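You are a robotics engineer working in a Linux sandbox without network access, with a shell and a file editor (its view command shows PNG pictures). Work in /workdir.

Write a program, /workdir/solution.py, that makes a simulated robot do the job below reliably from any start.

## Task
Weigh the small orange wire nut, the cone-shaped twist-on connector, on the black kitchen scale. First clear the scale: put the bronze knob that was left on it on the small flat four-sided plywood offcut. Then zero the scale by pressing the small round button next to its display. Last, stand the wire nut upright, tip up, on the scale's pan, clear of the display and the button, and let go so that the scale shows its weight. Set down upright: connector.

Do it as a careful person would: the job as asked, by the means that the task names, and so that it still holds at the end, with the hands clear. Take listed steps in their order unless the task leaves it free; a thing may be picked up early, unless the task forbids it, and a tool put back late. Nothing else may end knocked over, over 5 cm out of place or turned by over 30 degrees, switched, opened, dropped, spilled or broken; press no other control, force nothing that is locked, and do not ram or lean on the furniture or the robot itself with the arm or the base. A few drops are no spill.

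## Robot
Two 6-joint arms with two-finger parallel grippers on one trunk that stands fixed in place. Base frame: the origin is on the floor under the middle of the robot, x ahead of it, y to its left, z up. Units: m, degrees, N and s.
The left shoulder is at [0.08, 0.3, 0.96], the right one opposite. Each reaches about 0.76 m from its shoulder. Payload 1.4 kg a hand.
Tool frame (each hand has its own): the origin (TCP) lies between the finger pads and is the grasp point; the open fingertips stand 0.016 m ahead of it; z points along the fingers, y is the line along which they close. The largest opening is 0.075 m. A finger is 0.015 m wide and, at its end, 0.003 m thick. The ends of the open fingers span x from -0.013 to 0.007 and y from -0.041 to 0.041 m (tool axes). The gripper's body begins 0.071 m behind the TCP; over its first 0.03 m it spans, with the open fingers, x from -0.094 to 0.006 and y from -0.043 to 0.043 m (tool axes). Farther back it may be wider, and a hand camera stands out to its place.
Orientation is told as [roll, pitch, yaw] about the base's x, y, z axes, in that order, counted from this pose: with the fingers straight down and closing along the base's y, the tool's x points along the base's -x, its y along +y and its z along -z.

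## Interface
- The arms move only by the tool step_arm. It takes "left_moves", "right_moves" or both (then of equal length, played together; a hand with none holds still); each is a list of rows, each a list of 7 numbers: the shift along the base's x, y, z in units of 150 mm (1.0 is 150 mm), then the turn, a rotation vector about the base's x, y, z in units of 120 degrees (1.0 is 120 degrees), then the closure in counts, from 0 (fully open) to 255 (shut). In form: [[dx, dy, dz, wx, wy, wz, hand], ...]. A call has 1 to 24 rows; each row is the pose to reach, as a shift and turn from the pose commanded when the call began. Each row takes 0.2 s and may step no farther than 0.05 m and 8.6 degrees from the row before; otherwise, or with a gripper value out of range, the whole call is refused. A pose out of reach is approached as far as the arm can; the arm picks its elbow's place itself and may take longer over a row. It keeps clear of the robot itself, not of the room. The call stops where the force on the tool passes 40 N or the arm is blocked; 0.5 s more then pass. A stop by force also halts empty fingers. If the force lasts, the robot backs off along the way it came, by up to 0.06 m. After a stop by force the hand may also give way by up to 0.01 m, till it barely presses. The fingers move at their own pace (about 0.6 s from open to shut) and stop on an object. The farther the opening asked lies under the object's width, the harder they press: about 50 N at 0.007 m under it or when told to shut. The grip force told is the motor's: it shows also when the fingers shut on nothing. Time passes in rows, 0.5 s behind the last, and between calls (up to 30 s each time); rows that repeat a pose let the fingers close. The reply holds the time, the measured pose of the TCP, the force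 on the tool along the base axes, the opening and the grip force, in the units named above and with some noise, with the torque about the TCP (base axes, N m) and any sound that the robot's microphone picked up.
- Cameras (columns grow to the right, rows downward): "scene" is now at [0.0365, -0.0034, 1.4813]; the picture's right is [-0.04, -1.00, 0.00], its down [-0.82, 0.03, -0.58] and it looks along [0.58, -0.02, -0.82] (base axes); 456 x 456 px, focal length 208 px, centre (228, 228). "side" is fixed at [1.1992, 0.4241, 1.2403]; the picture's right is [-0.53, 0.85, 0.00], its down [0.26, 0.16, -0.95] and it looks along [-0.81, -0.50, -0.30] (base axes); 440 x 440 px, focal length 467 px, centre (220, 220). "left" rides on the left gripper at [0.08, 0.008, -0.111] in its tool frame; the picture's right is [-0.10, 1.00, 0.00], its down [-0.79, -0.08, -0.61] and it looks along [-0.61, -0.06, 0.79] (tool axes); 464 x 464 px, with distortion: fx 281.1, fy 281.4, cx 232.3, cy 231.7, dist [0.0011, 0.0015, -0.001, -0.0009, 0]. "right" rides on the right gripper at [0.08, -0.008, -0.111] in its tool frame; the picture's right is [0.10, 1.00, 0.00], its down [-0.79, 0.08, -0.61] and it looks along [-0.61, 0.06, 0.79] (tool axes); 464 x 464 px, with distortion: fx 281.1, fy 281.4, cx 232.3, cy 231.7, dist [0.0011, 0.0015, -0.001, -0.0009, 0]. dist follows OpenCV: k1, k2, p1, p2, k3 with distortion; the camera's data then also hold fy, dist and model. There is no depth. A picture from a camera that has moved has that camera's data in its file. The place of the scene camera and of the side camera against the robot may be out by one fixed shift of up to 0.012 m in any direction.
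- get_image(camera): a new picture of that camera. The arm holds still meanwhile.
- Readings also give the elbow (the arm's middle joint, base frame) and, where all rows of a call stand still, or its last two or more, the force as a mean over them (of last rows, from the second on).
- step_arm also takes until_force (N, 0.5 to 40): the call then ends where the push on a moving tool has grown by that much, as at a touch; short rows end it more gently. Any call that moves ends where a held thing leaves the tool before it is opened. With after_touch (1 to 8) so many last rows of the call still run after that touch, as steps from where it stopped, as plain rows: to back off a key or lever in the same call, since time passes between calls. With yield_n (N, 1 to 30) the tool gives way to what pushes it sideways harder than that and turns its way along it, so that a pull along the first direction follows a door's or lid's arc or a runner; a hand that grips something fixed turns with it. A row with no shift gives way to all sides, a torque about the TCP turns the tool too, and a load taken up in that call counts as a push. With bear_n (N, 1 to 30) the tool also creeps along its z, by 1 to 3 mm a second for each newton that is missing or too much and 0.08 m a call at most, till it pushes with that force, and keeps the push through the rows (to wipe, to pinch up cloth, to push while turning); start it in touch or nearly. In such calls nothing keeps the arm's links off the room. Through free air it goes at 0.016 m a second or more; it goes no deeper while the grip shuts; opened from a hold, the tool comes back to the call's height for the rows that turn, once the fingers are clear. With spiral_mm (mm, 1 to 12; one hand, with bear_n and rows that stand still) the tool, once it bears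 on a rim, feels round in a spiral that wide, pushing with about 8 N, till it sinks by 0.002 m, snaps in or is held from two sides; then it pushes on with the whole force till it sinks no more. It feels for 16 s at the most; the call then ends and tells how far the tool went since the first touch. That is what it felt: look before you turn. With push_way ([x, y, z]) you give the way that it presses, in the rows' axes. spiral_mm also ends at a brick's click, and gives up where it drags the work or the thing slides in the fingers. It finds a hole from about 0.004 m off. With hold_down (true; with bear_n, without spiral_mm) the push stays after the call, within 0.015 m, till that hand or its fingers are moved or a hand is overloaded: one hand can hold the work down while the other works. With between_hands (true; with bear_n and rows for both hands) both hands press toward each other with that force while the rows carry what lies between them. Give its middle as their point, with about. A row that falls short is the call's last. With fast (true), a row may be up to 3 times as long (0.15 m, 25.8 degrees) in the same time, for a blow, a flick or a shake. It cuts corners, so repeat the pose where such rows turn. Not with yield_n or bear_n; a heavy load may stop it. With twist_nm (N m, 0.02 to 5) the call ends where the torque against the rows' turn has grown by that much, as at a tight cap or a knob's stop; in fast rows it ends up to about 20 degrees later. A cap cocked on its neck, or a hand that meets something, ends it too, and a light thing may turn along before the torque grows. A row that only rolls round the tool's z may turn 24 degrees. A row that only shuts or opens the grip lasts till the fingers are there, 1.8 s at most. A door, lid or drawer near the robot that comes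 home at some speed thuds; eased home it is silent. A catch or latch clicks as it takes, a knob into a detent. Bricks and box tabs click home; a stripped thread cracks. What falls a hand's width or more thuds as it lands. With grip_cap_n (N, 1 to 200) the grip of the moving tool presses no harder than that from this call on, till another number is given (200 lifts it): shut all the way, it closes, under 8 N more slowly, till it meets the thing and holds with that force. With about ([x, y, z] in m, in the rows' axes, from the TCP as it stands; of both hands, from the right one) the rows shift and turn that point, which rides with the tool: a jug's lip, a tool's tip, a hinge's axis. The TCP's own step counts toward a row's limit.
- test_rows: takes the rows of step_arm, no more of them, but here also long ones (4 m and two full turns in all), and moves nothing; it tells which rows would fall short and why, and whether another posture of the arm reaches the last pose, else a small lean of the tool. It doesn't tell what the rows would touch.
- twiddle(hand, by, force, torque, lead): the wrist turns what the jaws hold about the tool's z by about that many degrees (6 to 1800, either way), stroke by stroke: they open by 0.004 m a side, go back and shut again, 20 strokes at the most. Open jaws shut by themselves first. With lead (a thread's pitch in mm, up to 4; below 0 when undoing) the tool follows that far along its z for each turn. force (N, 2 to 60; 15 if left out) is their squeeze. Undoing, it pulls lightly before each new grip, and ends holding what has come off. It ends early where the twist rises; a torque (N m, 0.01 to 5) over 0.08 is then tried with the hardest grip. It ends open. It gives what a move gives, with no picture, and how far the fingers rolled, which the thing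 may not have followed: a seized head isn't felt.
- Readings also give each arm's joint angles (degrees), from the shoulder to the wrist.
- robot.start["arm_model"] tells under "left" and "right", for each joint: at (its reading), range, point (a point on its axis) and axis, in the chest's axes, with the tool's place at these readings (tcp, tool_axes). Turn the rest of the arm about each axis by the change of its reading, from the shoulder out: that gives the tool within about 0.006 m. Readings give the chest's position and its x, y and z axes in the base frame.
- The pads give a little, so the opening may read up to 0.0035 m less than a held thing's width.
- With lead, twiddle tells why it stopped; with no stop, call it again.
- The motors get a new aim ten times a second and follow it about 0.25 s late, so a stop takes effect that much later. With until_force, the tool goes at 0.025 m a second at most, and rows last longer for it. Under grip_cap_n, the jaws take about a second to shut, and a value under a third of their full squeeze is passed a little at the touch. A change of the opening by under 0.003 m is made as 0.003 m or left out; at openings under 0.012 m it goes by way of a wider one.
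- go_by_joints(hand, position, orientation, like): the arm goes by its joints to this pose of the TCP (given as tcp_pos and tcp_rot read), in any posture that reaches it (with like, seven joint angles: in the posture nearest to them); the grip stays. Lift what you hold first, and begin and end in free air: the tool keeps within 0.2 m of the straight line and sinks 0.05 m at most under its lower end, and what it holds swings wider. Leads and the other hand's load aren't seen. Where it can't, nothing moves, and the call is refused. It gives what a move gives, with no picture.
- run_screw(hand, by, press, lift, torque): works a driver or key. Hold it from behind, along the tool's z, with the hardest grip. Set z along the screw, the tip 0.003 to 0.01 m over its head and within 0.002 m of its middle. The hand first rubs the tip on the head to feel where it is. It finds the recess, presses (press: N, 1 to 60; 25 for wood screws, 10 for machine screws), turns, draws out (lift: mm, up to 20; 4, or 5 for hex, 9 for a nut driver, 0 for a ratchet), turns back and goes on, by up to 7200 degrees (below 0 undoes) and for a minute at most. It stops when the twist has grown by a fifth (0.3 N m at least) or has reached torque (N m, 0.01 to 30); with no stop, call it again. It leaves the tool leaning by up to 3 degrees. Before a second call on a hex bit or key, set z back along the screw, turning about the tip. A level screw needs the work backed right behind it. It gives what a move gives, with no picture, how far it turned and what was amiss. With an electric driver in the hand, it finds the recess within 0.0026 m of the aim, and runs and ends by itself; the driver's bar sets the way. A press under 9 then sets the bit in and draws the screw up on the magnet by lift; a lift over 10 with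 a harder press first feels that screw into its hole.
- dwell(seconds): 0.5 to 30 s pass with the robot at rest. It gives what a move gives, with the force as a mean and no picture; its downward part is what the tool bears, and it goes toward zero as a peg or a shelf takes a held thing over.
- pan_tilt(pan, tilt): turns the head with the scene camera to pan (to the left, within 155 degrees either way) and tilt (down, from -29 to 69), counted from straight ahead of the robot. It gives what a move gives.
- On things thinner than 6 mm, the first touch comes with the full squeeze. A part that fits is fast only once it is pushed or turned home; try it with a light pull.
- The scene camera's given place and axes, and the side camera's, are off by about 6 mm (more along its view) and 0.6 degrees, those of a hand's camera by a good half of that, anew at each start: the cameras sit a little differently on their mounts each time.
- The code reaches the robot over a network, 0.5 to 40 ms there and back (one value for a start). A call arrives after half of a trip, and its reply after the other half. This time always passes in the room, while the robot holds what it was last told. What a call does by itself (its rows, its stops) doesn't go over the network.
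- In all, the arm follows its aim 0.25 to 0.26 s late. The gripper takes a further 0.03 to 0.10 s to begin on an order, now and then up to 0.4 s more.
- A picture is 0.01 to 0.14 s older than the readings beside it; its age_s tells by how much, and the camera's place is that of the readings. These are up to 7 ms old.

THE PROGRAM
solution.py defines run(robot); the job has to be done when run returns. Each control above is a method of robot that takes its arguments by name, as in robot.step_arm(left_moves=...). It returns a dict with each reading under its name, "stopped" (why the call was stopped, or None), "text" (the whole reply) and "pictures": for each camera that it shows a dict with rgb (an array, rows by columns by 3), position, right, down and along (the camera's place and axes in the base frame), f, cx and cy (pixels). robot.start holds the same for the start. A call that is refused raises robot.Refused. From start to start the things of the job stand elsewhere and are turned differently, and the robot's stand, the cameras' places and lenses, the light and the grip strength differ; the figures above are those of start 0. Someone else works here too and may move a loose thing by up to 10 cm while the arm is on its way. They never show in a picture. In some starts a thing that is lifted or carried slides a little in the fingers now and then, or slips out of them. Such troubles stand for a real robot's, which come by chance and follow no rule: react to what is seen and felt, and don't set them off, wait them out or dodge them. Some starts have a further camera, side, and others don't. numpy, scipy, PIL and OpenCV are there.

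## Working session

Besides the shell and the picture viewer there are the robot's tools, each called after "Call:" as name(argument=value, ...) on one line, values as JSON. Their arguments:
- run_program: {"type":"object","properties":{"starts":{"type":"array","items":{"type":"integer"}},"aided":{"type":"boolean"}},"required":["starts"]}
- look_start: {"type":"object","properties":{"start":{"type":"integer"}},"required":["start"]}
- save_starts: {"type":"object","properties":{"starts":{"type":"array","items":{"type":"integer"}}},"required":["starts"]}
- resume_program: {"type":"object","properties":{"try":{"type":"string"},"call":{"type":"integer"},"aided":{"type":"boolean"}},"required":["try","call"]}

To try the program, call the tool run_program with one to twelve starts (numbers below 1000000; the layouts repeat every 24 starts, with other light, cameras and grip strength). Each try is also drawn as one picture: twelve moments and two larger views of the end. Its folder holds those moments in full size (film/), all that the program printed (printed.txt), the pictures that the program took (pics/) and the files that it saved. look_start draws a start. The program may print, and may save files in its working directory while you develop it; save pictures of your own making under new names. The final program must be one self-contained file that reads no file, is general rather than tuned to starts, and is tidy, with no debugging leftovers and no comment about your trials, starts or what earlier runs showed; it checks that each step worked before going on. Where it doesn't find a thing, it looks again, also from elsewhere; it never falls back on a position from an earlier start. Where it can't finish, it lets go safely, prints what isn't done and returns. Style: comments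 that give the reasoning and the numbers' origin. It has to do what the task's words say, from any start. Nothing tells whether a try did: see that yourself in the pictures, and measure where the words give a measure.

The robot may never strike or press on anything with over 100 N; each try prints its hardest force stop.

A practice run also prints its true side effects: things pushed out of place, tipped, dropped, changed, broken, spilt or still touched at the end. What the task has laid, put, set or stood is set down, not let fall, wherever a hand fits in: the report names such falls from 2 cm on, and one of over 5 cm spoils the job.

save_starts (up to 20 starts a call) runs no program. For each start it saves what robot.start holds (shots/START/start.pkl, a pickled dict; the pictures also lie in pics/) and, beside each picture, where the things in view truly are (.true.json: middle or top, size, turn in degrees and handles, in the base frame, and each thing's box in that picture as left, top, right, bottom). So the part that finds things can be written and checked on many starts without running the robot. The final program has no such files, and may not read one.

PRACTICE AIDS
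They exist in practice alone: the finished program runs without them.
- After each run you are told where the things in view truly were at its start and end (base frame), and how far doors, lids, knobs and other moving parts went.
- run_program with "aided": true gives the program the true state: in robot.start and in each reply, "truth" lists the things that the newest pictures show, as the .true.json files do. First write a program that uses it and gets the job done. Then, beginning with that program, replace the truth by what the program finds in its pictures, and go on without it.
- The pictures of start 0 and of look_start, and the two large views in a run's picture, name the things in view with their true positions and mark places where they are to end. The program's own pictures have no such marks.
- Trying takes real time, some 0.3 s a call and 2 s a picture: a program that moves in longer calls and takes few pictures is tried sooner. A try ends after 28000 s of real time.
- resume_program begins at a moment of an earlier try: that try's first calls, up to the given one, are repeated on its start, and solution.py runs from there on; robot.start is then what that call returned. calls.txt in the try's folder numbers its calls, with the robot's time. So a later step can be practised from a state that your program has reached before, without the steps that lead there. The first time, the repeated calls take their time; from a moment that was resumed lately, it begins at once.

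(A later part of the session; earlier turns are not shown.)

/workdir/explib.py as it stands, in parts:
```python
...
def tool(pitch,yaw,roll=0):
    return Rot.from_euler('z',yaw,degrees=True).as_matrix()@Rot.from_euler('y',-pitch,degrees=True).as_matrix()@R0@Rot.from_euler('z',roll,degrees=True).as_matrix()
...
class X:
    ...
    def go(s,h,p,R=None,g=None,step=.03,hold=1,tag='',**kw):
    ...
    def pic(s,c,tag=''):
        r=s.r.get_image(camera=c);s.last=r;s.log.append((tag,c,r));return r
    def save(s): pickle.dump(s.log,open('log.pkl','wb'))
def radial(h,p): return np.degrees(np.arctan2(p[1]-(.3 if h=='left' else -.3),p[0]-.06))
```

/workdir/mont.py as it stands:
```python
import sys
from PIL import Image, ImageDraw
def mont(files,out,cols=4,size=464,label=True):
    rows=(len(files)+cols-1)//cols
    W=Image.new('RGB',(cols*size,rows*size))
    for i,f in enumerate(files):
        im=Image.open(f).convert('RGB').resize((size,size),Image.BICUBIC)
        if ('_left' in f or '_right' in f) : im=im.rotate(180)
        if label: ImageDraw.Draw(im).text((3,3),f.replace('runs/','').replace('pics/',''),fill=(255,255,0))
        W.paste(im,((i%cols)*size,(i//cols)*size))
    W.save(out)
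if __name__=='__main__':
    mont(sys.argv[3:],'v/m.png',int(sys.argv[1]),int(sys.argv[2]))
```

View /workdir/v/z.png

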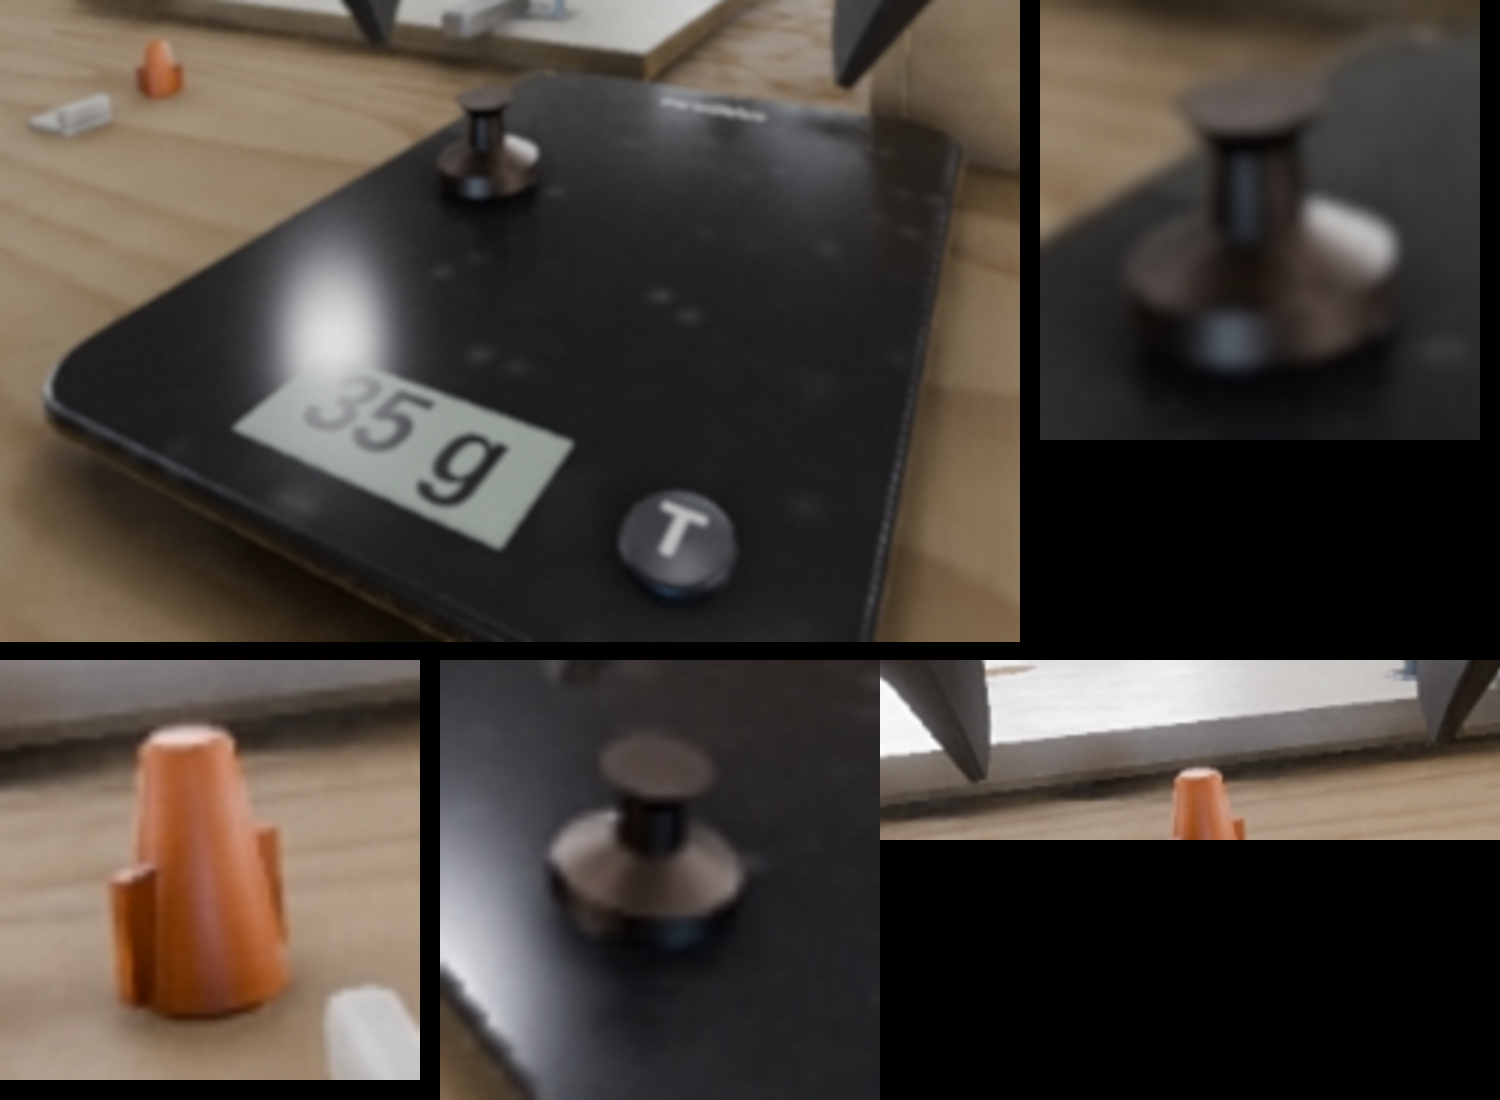

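```bash
cd /workdir; cat explib.py > solution.py; cat >> solution.py <<'E'
def run(robot):
    x=X(robot)
    T={t['name']:t for t in robot.start['truth']}
    S=np.array(T['kitchen scale']['centre'])
    for h,sg in(('left',1),('right',-1)):
        x.go(h,[.39,.3*sg,1.0],tool(15,0))
        x.go(h,[.45,.45*sg,1.05],tool(30,sg*20))
    x.last=robot.pan_tilt(pan=0,tilt=45)
    x.pic('scene','park')
    for h,sg in(('right',-1),('left',1)):
        x.go(h,[.48,.25*sg,1.05],tool(30,-sg*10))
        for d,z,pt,roll in (((-.09,.08),1.07,38,0),((-.06,.05),1.05,45,0),((-.04,.04),1.02,48,0),((-.03,.03),.99,48,0),((-.03,.03),.96,48,0),((-.05,.04),.96,48,0),((-.03,.03),.96,48,0),((-.03,.0),.96,50,0),((-.03,.03),.99,50,0),((-.08,.06),.96,35,0),((0,.03),1.0,58,0),((0,.03),1.0,58,45),((0,.03),1.0,58,-45),((-.06,.05),1.05,45,0)):
            p=[S[0]+d[0],S[1]+sg*d[1],z]
            sh=np.array([.06,.3*sg]);v=p[:2]-sh;r=np.linalg.norm(v)-.02
            th=np.radians(pt);wz=z-.96+.2406*np.cos(th)+.044*np.sin(th)
            rmax=np.sqrt(.505**2-wz**2)+.2406*np.sin(th)-.044*np.cos(th)
            if r>rmax: p[:2]=sh+v*(rmax+.02)/(r+.02)
            x.go(h,p,tool(pt,radial(h,p),roll));x.pic(h,'cal')
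        x.go(h,[.48,.25*sg,1.05],tool(30,-sg*10))
        x.go(h,[.45,.45*sg,1.05],tool(30,sg*20))
    x.save()
E
```

```text
(no output)
```

Call:
run_program(starts=[0,3,7,13,18], aided=true)

```text
start 0: the program ran to its end; ended at 64 s after 68 calls; force stops 0; side effects: none; picture: runs/004_start0/film.png
truly, at the start (base frame, m): bronze cabinet knob middle [0.658, 0.044, 0.911], turned 164.0 degrees; plywood offcut middle [0.658, -0.272, 0.889], turned 1.0 degrees; kitchen scale tare button middle [0.564, -0.055, 0.899], slid to -0.0 (shut 0.0, open 0.002); wire connector middle [0.701, 0.257, 0.892], turned 124.0 degrees; kitchen scale pan top [0.668, 0.0, 0.898], turned -90.0 degrees; shelf support clip middle [0.66, 0.26, 0.886], turned 90.0 degrees; kitchen scale middle [0.65, 0.0, 0.889], turned -90.0 degrees; cedar shim middle [0.71, -0.58, 0.883], turned 88.0 degrees; third hinge screw middle [0.83, 0.356, 0.912], slid to 0.0 (shut 0.0, open 0.014); cedar shim middle [0.76, -0.58, 0.883], turned 93.0 degrees
truly, at the end (base frame, m): bronze cabinet knob middle [0.658, 0.044, 0.911], turned 164.0 degrees; plywood offcut middle [0.658, -0.272, 0.889], turned 1.0 degrees; kitchen scale tare button middle [0.564, -0.055, 0.899], slid to -0.0 (shut 0.0, open 0.002); wire connector middle [0.701, 0.257, 0.892], turned 124.0 degrees; kitchen scale pan top [0.668, 0.0, 0.898], turned -90.0 degrees; shelf support clip middle [0.66, 0.26, 0.886], turned 90.0 degrees; cedar shim middle [0.71, -0.58, 0.883], turned 88.0 degrees; cedar shim middle [0.76, -0.58, 0.883], turned 93.0 degrees; flat marking pencil middle [0.77, 0.632, 0.883], turned 98.0 degrees; third hinge screw middle [0.83, 0.356, 0.912], slid to 0.0 (shut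 0.0, open 0.014); marking awl middle [0.824, 0.61, 0.894], turned 94.0 degrees; vise crank handle middle [0.401, -0.88, 0.959], turned to 0.0 degrees (shut 0.0, open 2880.0)
truly, parts that move: kitchen scale tare button slides from 0 (shut) to 2 (open) mm: -0 at the start, -0 to -0 on the way, -0 at the end; third hinge screw slides from 0 (shut) to 14 (open) mm: 0 at the start, 0 to 0 on the way, 0 at the end; vise crank handle turns from 0 (shut) to 2880 (open) degrees: 0 at the start, 0 to 0 on the way, 0 at the end; first hinge screw slides from 0 (shut) to 14 (open) mm: 0 at the start, 0 to 0 on the way, 0 at the end; second hinge screw slides from 0 (shut) to 14 (open) mm: 0 at the start, 0 to 0 on the way, 0 at the end; vise sliding jaw slides from 0 (shut) to 48 (open) mm: 0 at the start, 0 to 0 on the way, 0 at the end
0324 0.9962] err mm [-2.4  2.4  6.2] deg [-0.1 -0.2  0.3] F [-6.1, 4.0, -2.1] T [0.02, 0.05, -0.05] gap 0.075 0.0 q [25.6, 50.7, 0.0, 39.0, 42.2, 90.0, 0.1] stop None
 left t 44.8 pos [0.6185 0.0317 0.9443] err mm [ -1.5   1.7 -15.7] deg [0.7 1.7 0.3] F [9.1, -4.3, 0.2] T [0.01, 0.06, -0.02] gap 0.075 0.1 q [25.7, 51.0, 0.0, 49.1, 33.7, 90.1, 0.2] stop None
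 left t 45.7 pos [0.6003 0.04   0.9562] err mm [ 0.3  0.  -3.8] deg [0.2 0.6 0.2] F [7.2, -3.1, 1.3] T [-0.02, 0.11, -0.05] gap 0.075 0.0 q [25.7, 43.1, 0.0, 61.0, 28.5, 90.1, 0.2] stop None
 left t 46.6 pos [0.621  0.0301 0.9701] err mm [ 1.   0.1 10.1] deg [-0.6 -1.1  0.3] F [-7.9, 3.8, -0.9] T [-0.07, -0.05, -0.03] gap 0.075 0.0 q [25.7, 48.6, 0.0, 49.3, 32.9, 90.1, 0.2] stop None
 left t 47.6 pos [0.6203 0.0012 0.966 ] err mm [0.3 1.2 6. ] deg [-0.3 -0.4  0.2] F [-10.0, 5.6, -2.7] T [-0.04, -0.06, 0.02] gap 0.075 0.0 q [28.1, 51.7, 0.0, 45.4, 32.4, 90.1, 0.2] stop None
 left t 48.7 pos [0.6207 0.027  0.983 ] err mm [ 0.7 -3.  -7. ] deg [ 0.2  0.5 -0.1] F [6.7, -3.1, 1.6] T [-0.01, -0.05, 0.04] gap 0.075 0.1 q [25.9, 49.5, 0.0, 44.9, 36.1, 90.0, 0.1] stop None
 left t 50.1 pos [0.5712 0.0577 0.9523] err mm [ 1.2 -2.3 -7.7] deg [ 0.1  0.5 -0.1] F [6.1, -4.1, 1.3] T [-0.01, -0.03, -0.01] gap 0.075 0.0 q [25.3, 48.1, 0.0, 46.7, 50.7, 89.8, 0.1] stop None
 left t 51.6 pos [0.6478 0.0285 1.0024] err mm [-2.2 -1.5  2.4] deg [-0.1 -0.  -0.2] F [-1.8, -0.1, 0.0] T [-0.02, 0.02, 0.01] gap 0.075 0.0 q [24.8, 48.1, 0.0, 48.6, 25.2, 89.9, 0.1] stop None
 left t 53.8 pos [0.6512 0.031  0.9899] err mm [  1.2   1.  -10.1] deg [0.1 1.2 0.1] F [-4.6, 2.6, -2.6] T [-0.08, -0.06, -0.04] gap 0.075 0.0 q [27.7, 47.1, 0.0, 54.9, 21.1, 92.5, -42.8] stop None
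 left t 57.1 pos [0.6496 0.029  0.9893] err mm [ -0.4  -1.  -10.7] deg [ 0.7  1.  -0.1] F [6.6, -3.7, 0.9] T [0.09, 0.08, 0.02] gap 0.075 0.1 q [21.3, 47.2, 0.0, 54.8, 21.2, 87.2, 43.0] stop None
 left t 59.3 pos [0.5787 0.0564 1.05  ] err mm [1.8 0.2 0. ] deg [-0.8 -0.1  0.1] F [-2.4, 1.5, -2.7] T [-0.08, -0.02, 0.02] gap 0.075 0.0 q [24.9, 43.0, 0.0, 38.2, 53.5, 89.4, 0.4] stop None
 left t 61.6 pos [0.4828 0.2483 1.0464] err mm [ 2.8 -1.7 -3.6] deg [ 0.2 -0.   0.1] F [3.4, -0.8, 0.8] T [0.01, -0.05, 0.06] gap 0.075 0.1 q [6.7, 17.7, 0.0, 71.1, 61.2, 88.6, -2.8] stop None
 left t 63.8 pos [0.4511 0.4477 1.0528] err mm [ 1.1 -2.3  2.8] deg [ 0.  -0.5 -0.5] F [-3.6, -1.8, -2.0] T [0.02, -0.03, -0.01] gap 0.075 0.1 q [-21.0, 15.6, 0.0, 72.4, 61.4, 89.1, -1.1] stop None

start 3: the program ran to its end; ended at 64 s after 68 calls; force stops 0; side effects: none; picture: runs/004_start3/film.png
truly, at the start (base frame, m): bronze cabinet knob middle [0.606, 0.045, 0.911], turned -73.0 degrees; plywood offcut middle [0.653, -0.107, 0.889], turned 23.0 degrees; kitchen scale tare button middle [0.564, 0.045, 0.899], slid to -0.0 (shut 0.0, open 0.002); wire connector middle [0.731, 0.212, 0.892], turned 158.0 degrees; kitchen scale pan top [0.668, 0.1, 0.898], turned -90.0 degrees; shelf support clip middle [0.66, 0.36, 0.886], turned 90.0 degrees; kitchen scale middle [0.65, 0.1, 0.889], turned -90.0 degrees; cedar shim middle [0.71, -0.48, 0.883], turned 88.0 degrees; cedar shim middle [0.76, -0.48, 0.883], turned 93.0 degrees
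truly, at the end (base frame, m): bronze cabinet knob middle [0.659, 0.108, 0.911], turned -73.0 degrees; plywood offcut middle [0.653, -0.107, 0.889], turned 23.0 degrees; kitchen scale tare button middle [0.564, 0.045, 0.899], slid to -0.0 (shut 0.0, open 0.002); wire connector middle [0.731, 0.212, 0.892], turned 158.0 degrees; kitchen scale pan top [0.668, 0.1, 0.898], turned -90.0 degrees; shelf support clip middle [0.66, 0.36, 0.886], turned 90.0 degrees; cedar shim middle [0.71, -0.48, 0.883], turned 88.0 degrees; vise sliding jaw middle [0.517, -0.78, 0.96], slid to 0.0 (shut 0.0, open 0.048); cedar shim middle [0.76, -0.48, 0.883], turned 93.0 degrees; kitchen scale middle [0.65, 0.1, 0.889], turned -90.0 degrees; second hinge screw middle [0.83, 0.264, 0.912], slid to 0.0 (shut 0.0, open 0.014)
truly, parts that move: kitchen scale tare button slides from 0 (shut) to 2 (open) mm: -0 at the start, -0 to -0 on the way, -0 at the end; third hinge screw slides from 0 (shut) to 14 (open) mm: 0 at the start, 0 to 0 on the way, 0 at the end; vise sliding jaw slides from 0 (shut) to 48 (open) mm: 0 at the start, 0 to 0 on the way, 0 at the end; first hinge screw slides from 0 (shut) to 14 (open) mm: 0 at the start, 0 to 0 on the way, 0 at the end; second hinge screw slides from 0 (shut) to 14 (open) mm: 0 at the start, 0 to 0 on the way, 0 at the end
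 0.1324 0.9967] err mm [0.6 2.4 6.7] deg [-0.3 -0.5  0.3] F [1.1, -0.6, 2.0] T [0.0, 0.08, 0.03] gap 0.0749 0.1 q [16.6, 38.1, 0.0, 60.9, 32.4, 89.9, 0.1] stop None
 left t 44.8 pos [0.6213 0.1314 0.9682] err mm [1.3 1.4 8.2] deg [-0.3 -0.6  0.2] F [0.8, -0.2, 1.8] T [0.03, 0.07, -0.03] gap 0.0749 0.0 q [16.7, 38.0, 0.0, 67.6, 25.7, 90.0, 0.1] stop None
 left t 45.8 pos [0.6004 0.1398 0.9511] err mm [ 0.4 -0.2 -8.9] deg [0.2 1.1 0. ] F [5.2, -2.7, 0.0] T [-0.01, 0.08, -0.02] gap 0.0749 0.0 q [16.5, 34.1, 0.0, 76.8, 22.2, 90.0, 0.1] stop None
 left t 46.7 pos [0.6214 0.1309 0.9677] err mm [1.4 0.9 7.7] deg [-0.2 -1.   0.2] F [-5.7, 2.7, -1.3] T [-0.04, -0.08, 0.04] gap 0.0749 0.1 q [16.8, 37.8, 0.0, 68.2, 25.0, 90.1, 0.0] stop None
 left t 47.6 pos [0.6182 0.0988 0.9642] err mm [-1.8 -1.2  4.2] deg [ 0. -0. -0.] F [-2.0, 1.7, 1.0] T [-0.01, 0.02, -0.04] gap 0.0749 0.0 q [19.8, 38.8, 0.0, 68.0, 23.2, 90.2, 0.1] stop None
 left t 49.0 pos [0.618  0.1281 0.9782] err mm [ -2.   -1.9 -11.8] deg [ 0.4  1.1 -0. ] F [9.0, -3.4, 1.1] T [0.02, 0.12, -0.04] gap 0.0749 0.2 q [17.2, 37.3, 0.0, 66.6, 27.3, 90.1, 0.1] stop None
 left t 50.3 pos [0.5702 0.1595 0.9514] err mm [ 0.2 -0.5 -8.6] deg [ 0.3  0.7 -0.2] F [1.8, -0.5, 0.4] T [0.0, 0.01, 0.04] gap 0.0749 0.1 q [15.4, 36.7, 0.0, 66.4, 42.6, 90.0, -0.2] stop None
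 left t 51.9 pos [0.6479 0.1322 1.0043] err mm [-2.1  2.2  4.3] deg [-0.   0.1  0.3] F [-10.2, 3.3, -3.4] T [-0.04, -0.04, -0.01] gap 0.0749 0.0 q [15.9, 37.0, 0.0, 67.0, 18.1, 90.1, 0.1] stop None
 left t 54.2 pos [0.6498 0.1304 0.9937] err mm [-0.2  0.4 -6.3] deg [-0.2  0.8  0. ] F [-0.1, 1.2, 0.0] T [-0.12, 0.09, -0.03] gap 0.0749 0.2 q [19.6, 36.7, 0.0, 72.0, 14.0, 92.8, -42.7] stop None
 left t 57.5 pos [0.6503 0.1292 0.9943] err mm [ 0.3 -0.8 -5.7] deg [ 0.9  0.7 -0.2] F [4.1, -1.4, 0.8] T [0.05, 0.02, 0.04] gap 0.0749 0.1 q [12.6, 37.1, 0.0, 71.1, 14.7, 87.2, 42.4] stop None
 left t 59.7 pos [0.5916 0.1506 1.0429] err mm [ 1.6  0.6 -7.1] deg [-0.3  0.4  0.3] F [4.9, -1.3, -0.9] T [-0.06, -0.01, -0.07] gap 0.0749 0.1 q [15.6, 35.1, 0.0, 52.9, 47.4, 89.9, 0.4] stop None
 left t 61.4 pos [0.4846 0.2491 1.0485] err mm [ 4.6 -0.9 -1.5] deg [ 0.3 -0.5  0.1] F [4.7, -0.6, 2.4] T [0.0, -0.07, 0.07] gap 0.0749 0.0 q [6.6, 17.8, 0.0, 70.7, 61.2, 88.6, -3.0] stop None
 left t 63.5 pos [0.4502 0.4481 1.0514] err mm [ 0.2 -1.9  1.4] deg [ 0.2 -0.3 -0.2] F [-2.4, -2.3, -1.6] T [0.05, 0.02, -0.01] gap 0.0749 0.1 q [-20.9, 15.6, 0.0, 72.8, 61.4, 89.5, -1.0] stop None

start 7: the program ran to its end; ended at 63 s after 68 calls; force stops 0; side effects: none; picture: runs/004_start7/film.png
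truly, at the start (base frame, m): bronze cabinet knob middle [0.624, 0.064, 0.911], turned 93.0 degrees; plywood offcut middle [0.648, -0.114, 0.889], turned 140.0 degrees; kitchen scale tare button middle [0.564, -0.005, 0.899], slid to -0.0 (shut 0.0, open 0.002); wire connector middle [0.715, 0.241, 0.892], turned -62.0 degrees; kitchen scale pan top [0.668, 0.05, 0.898], turned -90.0 degrees; shelf support clip middle [0.66, 0.31, 0.886], turned 90.0 degrees; kitchen scale middle [0.65, 0.05, 0.889], turned -90.0 degrees; cedar shim middle [0.71, -0.53, 0.883], turned 88.0 degrees; cedar shim middle [0.76, -0.53, 0.883], turned 93.0 degrees; second hinge screw middle [0.83, 0.214, 0.912], slid to 0.0 (shut 0.0, open 0.014)
truly, at the end (base frame, m): bronze cabinet knob middle [0.624, 0.064, 0.911], turned 93.0 degrees; plywood offcut middle [0.648, -0.114, 0.889], turned 140.0 degrees; kitchen scale tare button middle [0.564, -0.005, 0.899], slid to -0.0 (shut 0.0, open 0.002); wire connector middle [0.715, 0.241, 0.892], turned -62.0 degrees; kitchen scale pan top [0.668, 0.05, 0.898], turned -90.0 degrees; shelf support clip middle [0.66, 0.31, 0.886], turned 90.0 degrees; cedar shim middle [0.71, -0.53, 0.883], turned 88.0 degrees; cedar shim middle [0.76, -0.53, 0.883], turned 93.0 degrees; vise crank handle middle [0.401, -0.83, 0.959], turned to 0.0 degrees (shut 0.0, open 2880.0); vise sliding jaw middle [0.517, -0.83, 0.96], slid to 0.0 (shut 0.0, open 0.048); marking awl middle [0.824, 0.66, 0.894], turned 94.0 degrees
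truly, parts that move: kitchen scale tare button slides from 0 (shut) to 2 (open) mm: -0 at the start, -0 to -0 on the way, -0 at the end; second hinge screw slides from 0 (shut) to 14 (open) mm: 0 at the start, 0 to 0 on the way, 0 at the end; vise crank handle turns from 0 (shut) to 2880 (open) degrees: 0 at the start, 0 to 0 on the way, 0 at the end; vise sliding jaw slides from 0 (shut) to 48 (open) mm: 0 at the start, 0 to 0 on the way, 0 at the end; first hinge screw slides from 0 (shut) to 14 (open) mm: 0 at the start, 0 to 0 on the way, 0 at the end; third hinge screw slides from 0 (shut) to 14 (open) mm: 0 at the start, 0 to 0 on the way, 0 at the end
[0.6194 0.0826 0.9957] err mm [-0.6  2.6  5.7] deg [-0.1 -0.3  0.3] F [-3.3, 2.6, -0.7] T [0.02, 0.0, 0.01] gap 0.075 0.1 q [21.3, 43.0, 0.0, 52.7, 36.0, 90.1, 0.1] stop None
 left t 44.5 pos [0.6204 0.0816 0.9623] err mm [0.4 1.6 2.3] deg [0.  0.  0.2] F [2.8, -1.4, 2.3] T [-0.04, 0.06, 0.01] gap 0.075 0.0 q [21.3, 43.0, 0.0, 60.1, 28.9, 90.1, 0.1] stop None
 left t 45.5 pos [0.5998 0.0905 0.9493] err mm [ -0.2   0.5 -10.7] deg [0.4 1.1 0.2] F [6.9, -2.2, 0.4] T [0.06, 0.08, -0.03] gap 0.075 0.1 q [21.2, 38.0, 0.0, 70.7, 24.5, 90.1, 0.1] stop None
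 left t 46.4 pos [0.6211 0.0814 0.9685] err mm [1.1 1.4 8.5] deg [-0.5 -1.2  0.3] F [-6.7, 2.9, -1.1] T [-0.03, -0.08, 0.03] gap 0.075 0.1 q [21.3, 42.0, 0.0, 61.3, 27.5, 90.1, 0.1] stop None
 left t 47.3 pos [0.6179 0.0533 0.9602] err mm [-2.1  3.3  0.2] deg [0.1 0.5 0.2] F [-7.7, 3.9, -1.3] T [-0.05, 0.07, 0.03] gap 0.075 0.1 q [23.8, 44.0, 0.0, 59.7, 26.7, 89.9, 0.0] stop None
 left t 48.5 pos [0.6211 0.0782 0.9746] err mm [  1.1  -1.8 -15.4] deg [ 0.5  1.5 -0.1] F [0.8, -1.2, -1.8] T [0.0, -0.04, -0.03] gap 0.075 0.1 q [21.6, 43.3, 0.0, 57.2, 31.1, 89.9, 0.0] stop None
 left t 49.8 pos [0.5714 0.107  0.9532] err mm [ 1.4 -3.  -6.8] deg [ 0.2  0.5 -0.3] F [4.4, -3.0, 0.4] T [-0.02, -0.05, 0.03] gap 0.075 0.0 q [20.7, 41.7, 0.0, 57.7, 46.1, 90.0, 0.0] stop None
 left t 51.3 pos [0.647  0.0797 1.004 ] err mm [-3.  -0.3  4. ] deg [-0.   0.2 -0.2] F [-7.0, 1.8, -1.4] T [0.02, 0.01, -0.01] gap 0.075 0.1 q [20.5, 41.5, 0.0, 59.6, 21.1, 89.9, 0.0] stop None
 left t 53.5 pos [0.6516 0.081  0.9928] err mm [ 1.6  1.  -7.2] deg [-0.1  0.8  0.2] F [7.9, -2.6, 0.1] T [-0.03, 0.06, 0.03] gap 0.075 0.0 q [23.8, 41.3, 0.0, 64.5, 16.9, 92.8, -42.8] stop None
 left t 56.8 pos [0.6493 0.0785 0.9897] err mm [ -0.7  -1.5 -10.3] deg [ 0.7  0.9 -0.3] F [6.8, -1.7, 0.3] T [0.06, 0.05, 0.01] gap 0.075 0.0 q [17.1, 41.3, 0.0, 64.9, 16.9, 87.2, 42.7] stop None
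 left t 59.0 pos [0.5897 0.1011 1.0566] err mm [-0.3  1.1  6.6] deg [-0.9 -0.4  0.3] F [-7.5, 2.5, -3.7] T [-0.06, -0.06, 0.01] gap 0.075 0.2 q [20.4, 40.3, 0.0, 41.4, 52.6, 89.5, 0.5] stop None
 left t 61.1 pos [0.4836 0.2475 1.046 ] err mm [ 3.6 -2.5 -4. ] deg [-0.1  0.   0.2] F [4.9, 0.5, 1.6] T [-0.01, -0.04, 0.03] gap 0.075 0.0 q [6.7, 17.9, 0.0, 71.0, 61.2, 88.4, -2.6] stop None
 left t 63.2 pos [0.4506 0.4494 1.0537] err mm [ 0.6 -0.6  3.7] deg [ 0.2 -0.3 -0.4] F [-3.3, -2.6, -3.3] T [0.02, -0.03, -0.03] gap 0.075 0.0 q [-21.1, 15.8, 0.0, 72.0, 61.8, 89.2, -1.4] stop None

start 13: the program ran to its end; ended at 64 s after 68 calls; force stops 0; side effects: none; picture: runs/004_start13/film.png
truly, at the start (base frame, m): bronze cabinet knob middle [0.678, -0.037, 0.911], turned -140.0 degrees; plywood offcut middle [0.682, -0.168, 0.889], turned -113.0 degrees; kitchen scale tare button middle [0.564, -0.055, 0.899], slid to -0.0 (shut 0.0, open 0.002); wire connector middle [0.645, 0.222, 0.892], turned -173.0 degrees; kitchen scale pan top [0.668, 0.0, 0.898], turned -90.0 degrees; shelf support clip middle [0.66, 0.26, 0.886], turned 90.0 degrees; kitchen scale middle [0.65, 0.0, 0.889], turned -90.0 degrees; cedar shim middle [0.71, -0.58, 0.883], turned 88.0 degrees; cedar shim middle [0.76, -0.58, 0.883], turned 93.0 degrees
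truly, at the end (base frame, m): bronze cabinet knob middle [0.678, -0.037, 0.911], turned -140.0 degrees; plywood offcut middle [0.682, -0.168, 0.889], turned -113.0 degrees; kitchen scale tare button middle [0.564, -0.055, 0.899], slid to -0.0 (shut 0.0, open 0.002); wire connector middle [0.645, 0.222, 0.892], turned -173.0 degrees; kitchen scale pan top [0.668, 0.0, 0.898], turned -90.0 degrees; shelf support clip middle [0.66, 0.26, 0.886], turned 90.0 degrees; cedar shim middle [0.71, -0.58, 0.883], turned 88.0 degrees; cedar shim middle [0.76, -0.58, 0.883], turned 93.0 degrees; flat marking pencil middle [0.77, 0.632, 0.883], turned 98.0 degrees; marking awl middle [0.824, 0.61, 0.894], turned 94.0 degrees; vise crank handle middle [0.401, -0.88, 0.959], turned to 0.0 degrees (shut 0.0, open 2880.0); vise sliding jaw middle [0.517, -0.88, 0.96], slid to 0.0 (shut 0.0, open 0.048)
truly, parts that move: kitchen scale tare button slides from 0 (shut) to 2 (open) mm: -0 at the start, -0 to -0 on the way, -0 at the end; vise crank handle turns from 0 (shut) to 2880 (open) degrees: 0 at the start, 0 to 0 on the way, 0 at the end; vise sliding jaw slides from 0 (shut) to 48 (open) mm: 0 at the start, 0 to 0 on the way, 0 at the end; first hinge screw slides from 0 (shut) to 14 (open) mm: 0 at the start, 0 to 0 on the way, 0 at the end; second hinge screw slides from 0 (shut) to 14 (open) mm: 0 at the start, 0 to 0 on the way, 0 at the end; third hinge screw slides from 0 (shut) to 14 (open) mm: 0 at the start, 0 to 0 on the way, 0 at the end
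.6198 0.032  0.9982] err mm [-0.2  2.   8.2] deg [-0.1 -0.2  0.3] F [-2.6, 1.3, 1.6] T [0.05, 0.11, 0.02] gap 0.075 0.2 q [25.6, 52.0, 0.0, 35.9, 43.9, 90.1, 0.1] stop None
 left t 44.6 pos [0.6195 0.0322 0.9442] err mm [ -0.5   2.2 -15.8] deg [0.9 2.1 0.3] F [6.2, -2.2, 0.8] T [0.03, 0.07, 0.04] gap 0.075 0.1 q [25.6, 51.9, 0.0, 47.3, 35.2, 90.1, 0.1] stop None
 left t 45.5 pos [0.6016 0.0405 0.9554] err mm [ 1.6  0.5 -4.6] deg [0.3 0.8 0.2] F [7.4, -2.9, 1.4] T [0.05, 0.05, 0.0] gap 0.075 0.1 q [25.6, 43.5, 0.0, 60.3, 29.0, 90.1, 0.1] stop None
 left t 46.5 pos [0.6213 0.0311 0.9701] err mm [ 1.3  1.1 10.1] deg [-0.5 -0.9  0.3] F [-8.8, 3.5, -2.3] T [-0.05, -0.03, 0.0] gap 0.075 0.1 q [25.6, 49.0, 0.0, 48.5, 33.6, 90.1, 0.1] stop None
 left t 47.4 pos [0.6173 0.0021 0.961 ] err mm [-2.7  2.1  1. ] deg [0.2 0.2 0.3] F [-6.8, 3.5, -2.5] T [0.02, 0.03, -0.01] gap 0.075 0.0 q [28.1, 51.4, 0.0, 46.7, 32.3, 90.2, 0.1] stop None
 left t 48.6 pos [0.62   0.0289 0.9757] err mm [  0.   -1.1 -14.3] deg [ 0.6  1.3 -0.1] F [0.1, -0.9, -2.1] T [-0.01, -0.07, 0.0] gap 0.075 0.0 q [25.8, 49.8, 0.0, 45.6, 36.1, 90.0, 0.0] stop None
 left t 49.9 pos [0.5704 0.0592 0.9539] err mm [ 0.4 -0.8 -6.1] deg [ 0.1  0.3 -0.1] F [7.3, -3.6, 1.3] T [0.02, 0.0, 0.02] gap 0.075 0.0 q [25.2, 47.4, 0.0, 47.8, 50.1, 89.9, 0.0] stop None
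 left t 51.5 pos [0.6468 0.0304 1.01  ] err mm [-3.2  0.4 10. ] deg [-0.3 -0.4 -0.2] F [0.2, 0.0, 1.4] T [0.01, 0.04, 0.04] gap 0.075 0.1 q [24.7, 47.2, 0.0, 48.8, 25.4, 89.9, 0.0] stop None
 left t 53.6 pos [0.65   0.0312 0.988 ] err mm [  0.    1.2 -12. ] deg [ 0.2  1.3 -0. ] F [4.2, -0.9, 0.6] T [-0.04, 0.06, -0.05] gap 0.075 0.1 q [27.7, 47.0, 0.0, 55.4, 20.9, 92.4, -42.9] stop None
 left t 57.0 pos [0.6504 0.0297 0.9893] err mm [  0.4  -0.3 -10.7] deg [ 0.6  0.9 -0.2] F [8.7, -3.2, 0.7] T [0.05, 0.05, -0.05] gap 0.075 0.1 q [21.2, 47.3, 0.0, 54.8, 21.1, 87.2, 43.0] stop None
 left t 59.1 pos [0.5787 0.0556 1.0465] err mm [ 1.8 -0.6 -3.5] deg [-0.4  0.1  0.1] F [0.9, -0.2, -0.2] T [-0.03, -0.01, -0.03] gap 0.075 0.1 q [25.1, 43.0, 0.0, 38.8, 53.1, 89.7, 0.2] stop None
 left t 61.5 pos [0.4844 0.2502 1.048 ] err mm [ 4.4  0.2 -2. ] deg [ 0.3 -0.   0.2] F [4.1, -0.4, 1.6] T [0.01, -0.07, 0.03] gap 0.075 0.1 q [6.4, 18.1, 0.0, 70.2, 61.7, 88.6, -3.0] stop None
 left t 63.6 pos [0.4479 0.4501 1.0505] err mm [-2.1  0.1  0.5] deg [ 0.1 -0.4 -0.3] F [-3.2, -1.1, -1.3] T [0.04, -0.02, -0.08] gap 0.075 0.1 q [-21.3, 15.0, 0.0, 73.7, 60.8, 89.1, -1.3] stop None

start 18: the program ran to its end; ended at 65 s after 68 calls; force stops 0; side effects: none; picture: runs/004_start18/film.png
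truly, at the start (base frame, m): bronze cabinet knob middle [0.673, -0.008, 0.911], turned 77.0 degrees; plywood offcut middle [0.545, -0.218, 0.889], turned -109.0 degrees; kitchen scale tare button middle [0.564, -0.105, 0.899], slid to -0.0 (shut 0.0, open 0.002); wire connector middle [0.586, 0.095, 0.892], turned -139.0 degrees; kitchen scale pan top [0.668, -0.05, 0.898], turned -90.0 degrees; shelf support clip middle [0.66, 0.21, 0.886], turned 90.0 degrees; kitchen scale middle [0.65, -0.05, 0.889], turned -90.0 degrees; cedar shim middle [0.71, -0.63, 0.883], turned 88.0 degrees
truly, at the end (base frame, m): bronze cabinet knob middle [0.673, -0.008, 0.911], turned 77.0 degrees; plywood offcut middle [0.545, -0.218, 0.889], turned -109.0 degrees; kitchen scale tare button middle [0.564, -0.105, 0.899], slid to -0.0 (shut 0.0, open 0.002); wire connector middle [0.586, 0.095, 0.892], turned -139.0 degrees; kitchen scale pan top [0.668, -0.05, 0.898], turned -90.0 degrees; cedar shim middle [0.71, -0.63, 0.883], turned 88.0 degrees; shelf support clip middle [0.66, 0.21, 0.886], turned 90.0 degrees; flat marking pencil middle [0.77, 0.582, 0.883], turned 98.0 degrees; cedar shim middle [0.76, -0.63, 0.883], turned 93.0 degrees; marking awl middle [0.824, 0.56, 0.894], turned 94.0 degrees
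truly, parts that move: kitchen scale tare button slides from 0 (shut) to 2 (open) mm: -0 at the start, -0 to -0 on the way, -0 at the end; first hinge screw slides from 0 (shut) to 14 (open) mm: 0 at the start, 0 to 0 on the way, 0 at the end; second hinge screw slides from 0 (shut) to 14 (open) mm: 0 at the start, 0 to 0 on the way, 0 at the end; third hinge screw slides from 0 (shut) to 14 (open) mm: 0 at the start, 0 to 0 on the way, 0 at the end
r mm [0.5 3.2 7.2] deg [-0.3 -0.5  0.2] F [1.7, -0.6, 2.8] T [0.03, 0.05, 0.02] gap 0.075 0.1 q [29.4, 51.1, 0.0, 38.2, 42.1, 89.9, 0.0] stop None
 left t 45.7 pos [ 0.6105 -0.0119  0.9621] err mm [-1.5  3.5  2.1] deg [0.2 0.4 0.1] F [-5.1, 3.1, -1.2] T [0.07, 0.09, 0.03] gap 0.075 0.1 q [29.5, 55.4, 0.0, 37.6, 39.4, 89.9, 0.0] stop None
 left t 46.7 pos [ 0.6013 -0.0076  0.9491] err mm [  1.3   2.4 -10.9] deg [0.6 1.1 0.3] F [9.3, -5.4, 1.7] T [0.08, 0.05, -0.01] gap 0.075 0.1 q [29.6, 51.5, 0.0, 47.3, 34.6, 90.0, 0.0] stop None
 left t 47.7 pos [ 0.6141 -0.0143  0.9714] err mm [ 2.1  1.1 11.4] deg [-0.7 -1.3  0.1] F [-9.8, 5.5, -2.7] T [-0.04, -0.13, -0.02] gap 0.075 0.0 q [29.5, 54.7, 0.0, 38.1, 37.8, 89.9, 0.0] stop None
 left t 48.7 pos [ 0.607  -0.0398  0.9698] err mm [0.4 1.8 9.8] deg [-0.4 -0.6  0.1] F [-2.7, 2.2, -0.9] T [0.0, -0.01, -0.01] gap 0.075 0.1 q [31.8, 55.6, 0.0, 37.4, 36.3, 89.9, 0.0] stop None
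 left t 49.9 pos [ 0.6074 -0.0148  0.9805] err mm [-0.8 -1.5 -9.5] deg [ 0.3  0.5 -0.3] F [6.4, -4.4, 0.8] T [0.0, -0.05, -0.01] gap 0.075 0.1 q [29.9, 53.0, 0.0, 38.9, 38.7, 89.9, -0.1] stop None
 left t 51.3 pos [0.5582 0.0145 0.9559] err mm [-2.  -1.1 -4.1] deg [ 0.1  0.5 -0.3] F [2.9, -1.3, 1.3] T [-0.03, 0.0, 0.06] gap 0.075 0.1 q [29.8, 52.3, 0.0, 38.3, 54.9, 89.8, 0.0] stop None
 left t 52.9 pos [ 0.6389 -0.0181  1.0061] err mm [-3.3 -2.3  6.1] deg [-0.  -0.2 -0.3] F [-7.4, 3.9, -1.1] T [0.03, -0.02, -0.04] gap 0.075 0.1 q [28.8, 54.0, 0.0, 37.2, 30.7, 90.1, -0.1] stop None
 left t 55.1 pos [ 0.6424 -0.0145  0.9867] err mm [  0.2   1.3 -13.3] deg [0.4 1.6 0.2] F [2.0, 0.6, -1.3] T [-0.07, 0.03, -0.01] gap 0.075 0.0 q [31.6, 52.3, 0.0, 45.9, 25.4, 92.6, -42.8] stop None
 left t 58.5 pos [ 0.642  -0.0168  0.9886] err mm [ -0.2  -1.  -11.4] deg [ 0.9  0.8 -0.1] F [8.9, -4.0, 1.8] T [0.12, 0.01, 0.03] gap 0.075 0.0 q [25.4, 52.1, 0.0, 46.1, 25.0, 87.6, 42.9] stop None
 left t 60.7 pos [0.5588 0.0179 1.0446] err mm [ 1.4 -0.5 -5.4] deg [-0.   0.6  0.2] F [7.5, -4.2, 4.3] T [-0.06, 0.08, 0.04] gap 0.075 0.0 q [29.5, 43.8, 0.0, 37.5, 54.1, 89.9, 0.3] stop None
 left t 63.3 pos [0.4831 0.2492 1.0484] err mm [ 3.1 -0.8 -1.6] deg [-0.2  0.1  0.2] F [4.2, -0.6, 2.7] T [-0.01, -0.02, 0.05] gap 0.075 0.1 q [6.4, 18.0, 0.0, 70.2, 61.9, 88.2, -2.8] stop None
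 left t 65.5 pos [0.4473 0.4478 1.0516] err mm [-2.7 -2.2  1.6] deg [-0.2 -0.1 -0.3] F [-4.0, -1.8, -3.4] T [-0.01, 0.03, -0.04] gap 0.075 0.0 q [-21.2, 15.3, 0.0, 73.1, 61.6, 89.0, -1.2] stop None
```

```bash
cd /workdir; python3 mont.py 6 300 $(ls runs/004_start7/pics/*.png | tail -n +5)
```

```text
(no output)
```

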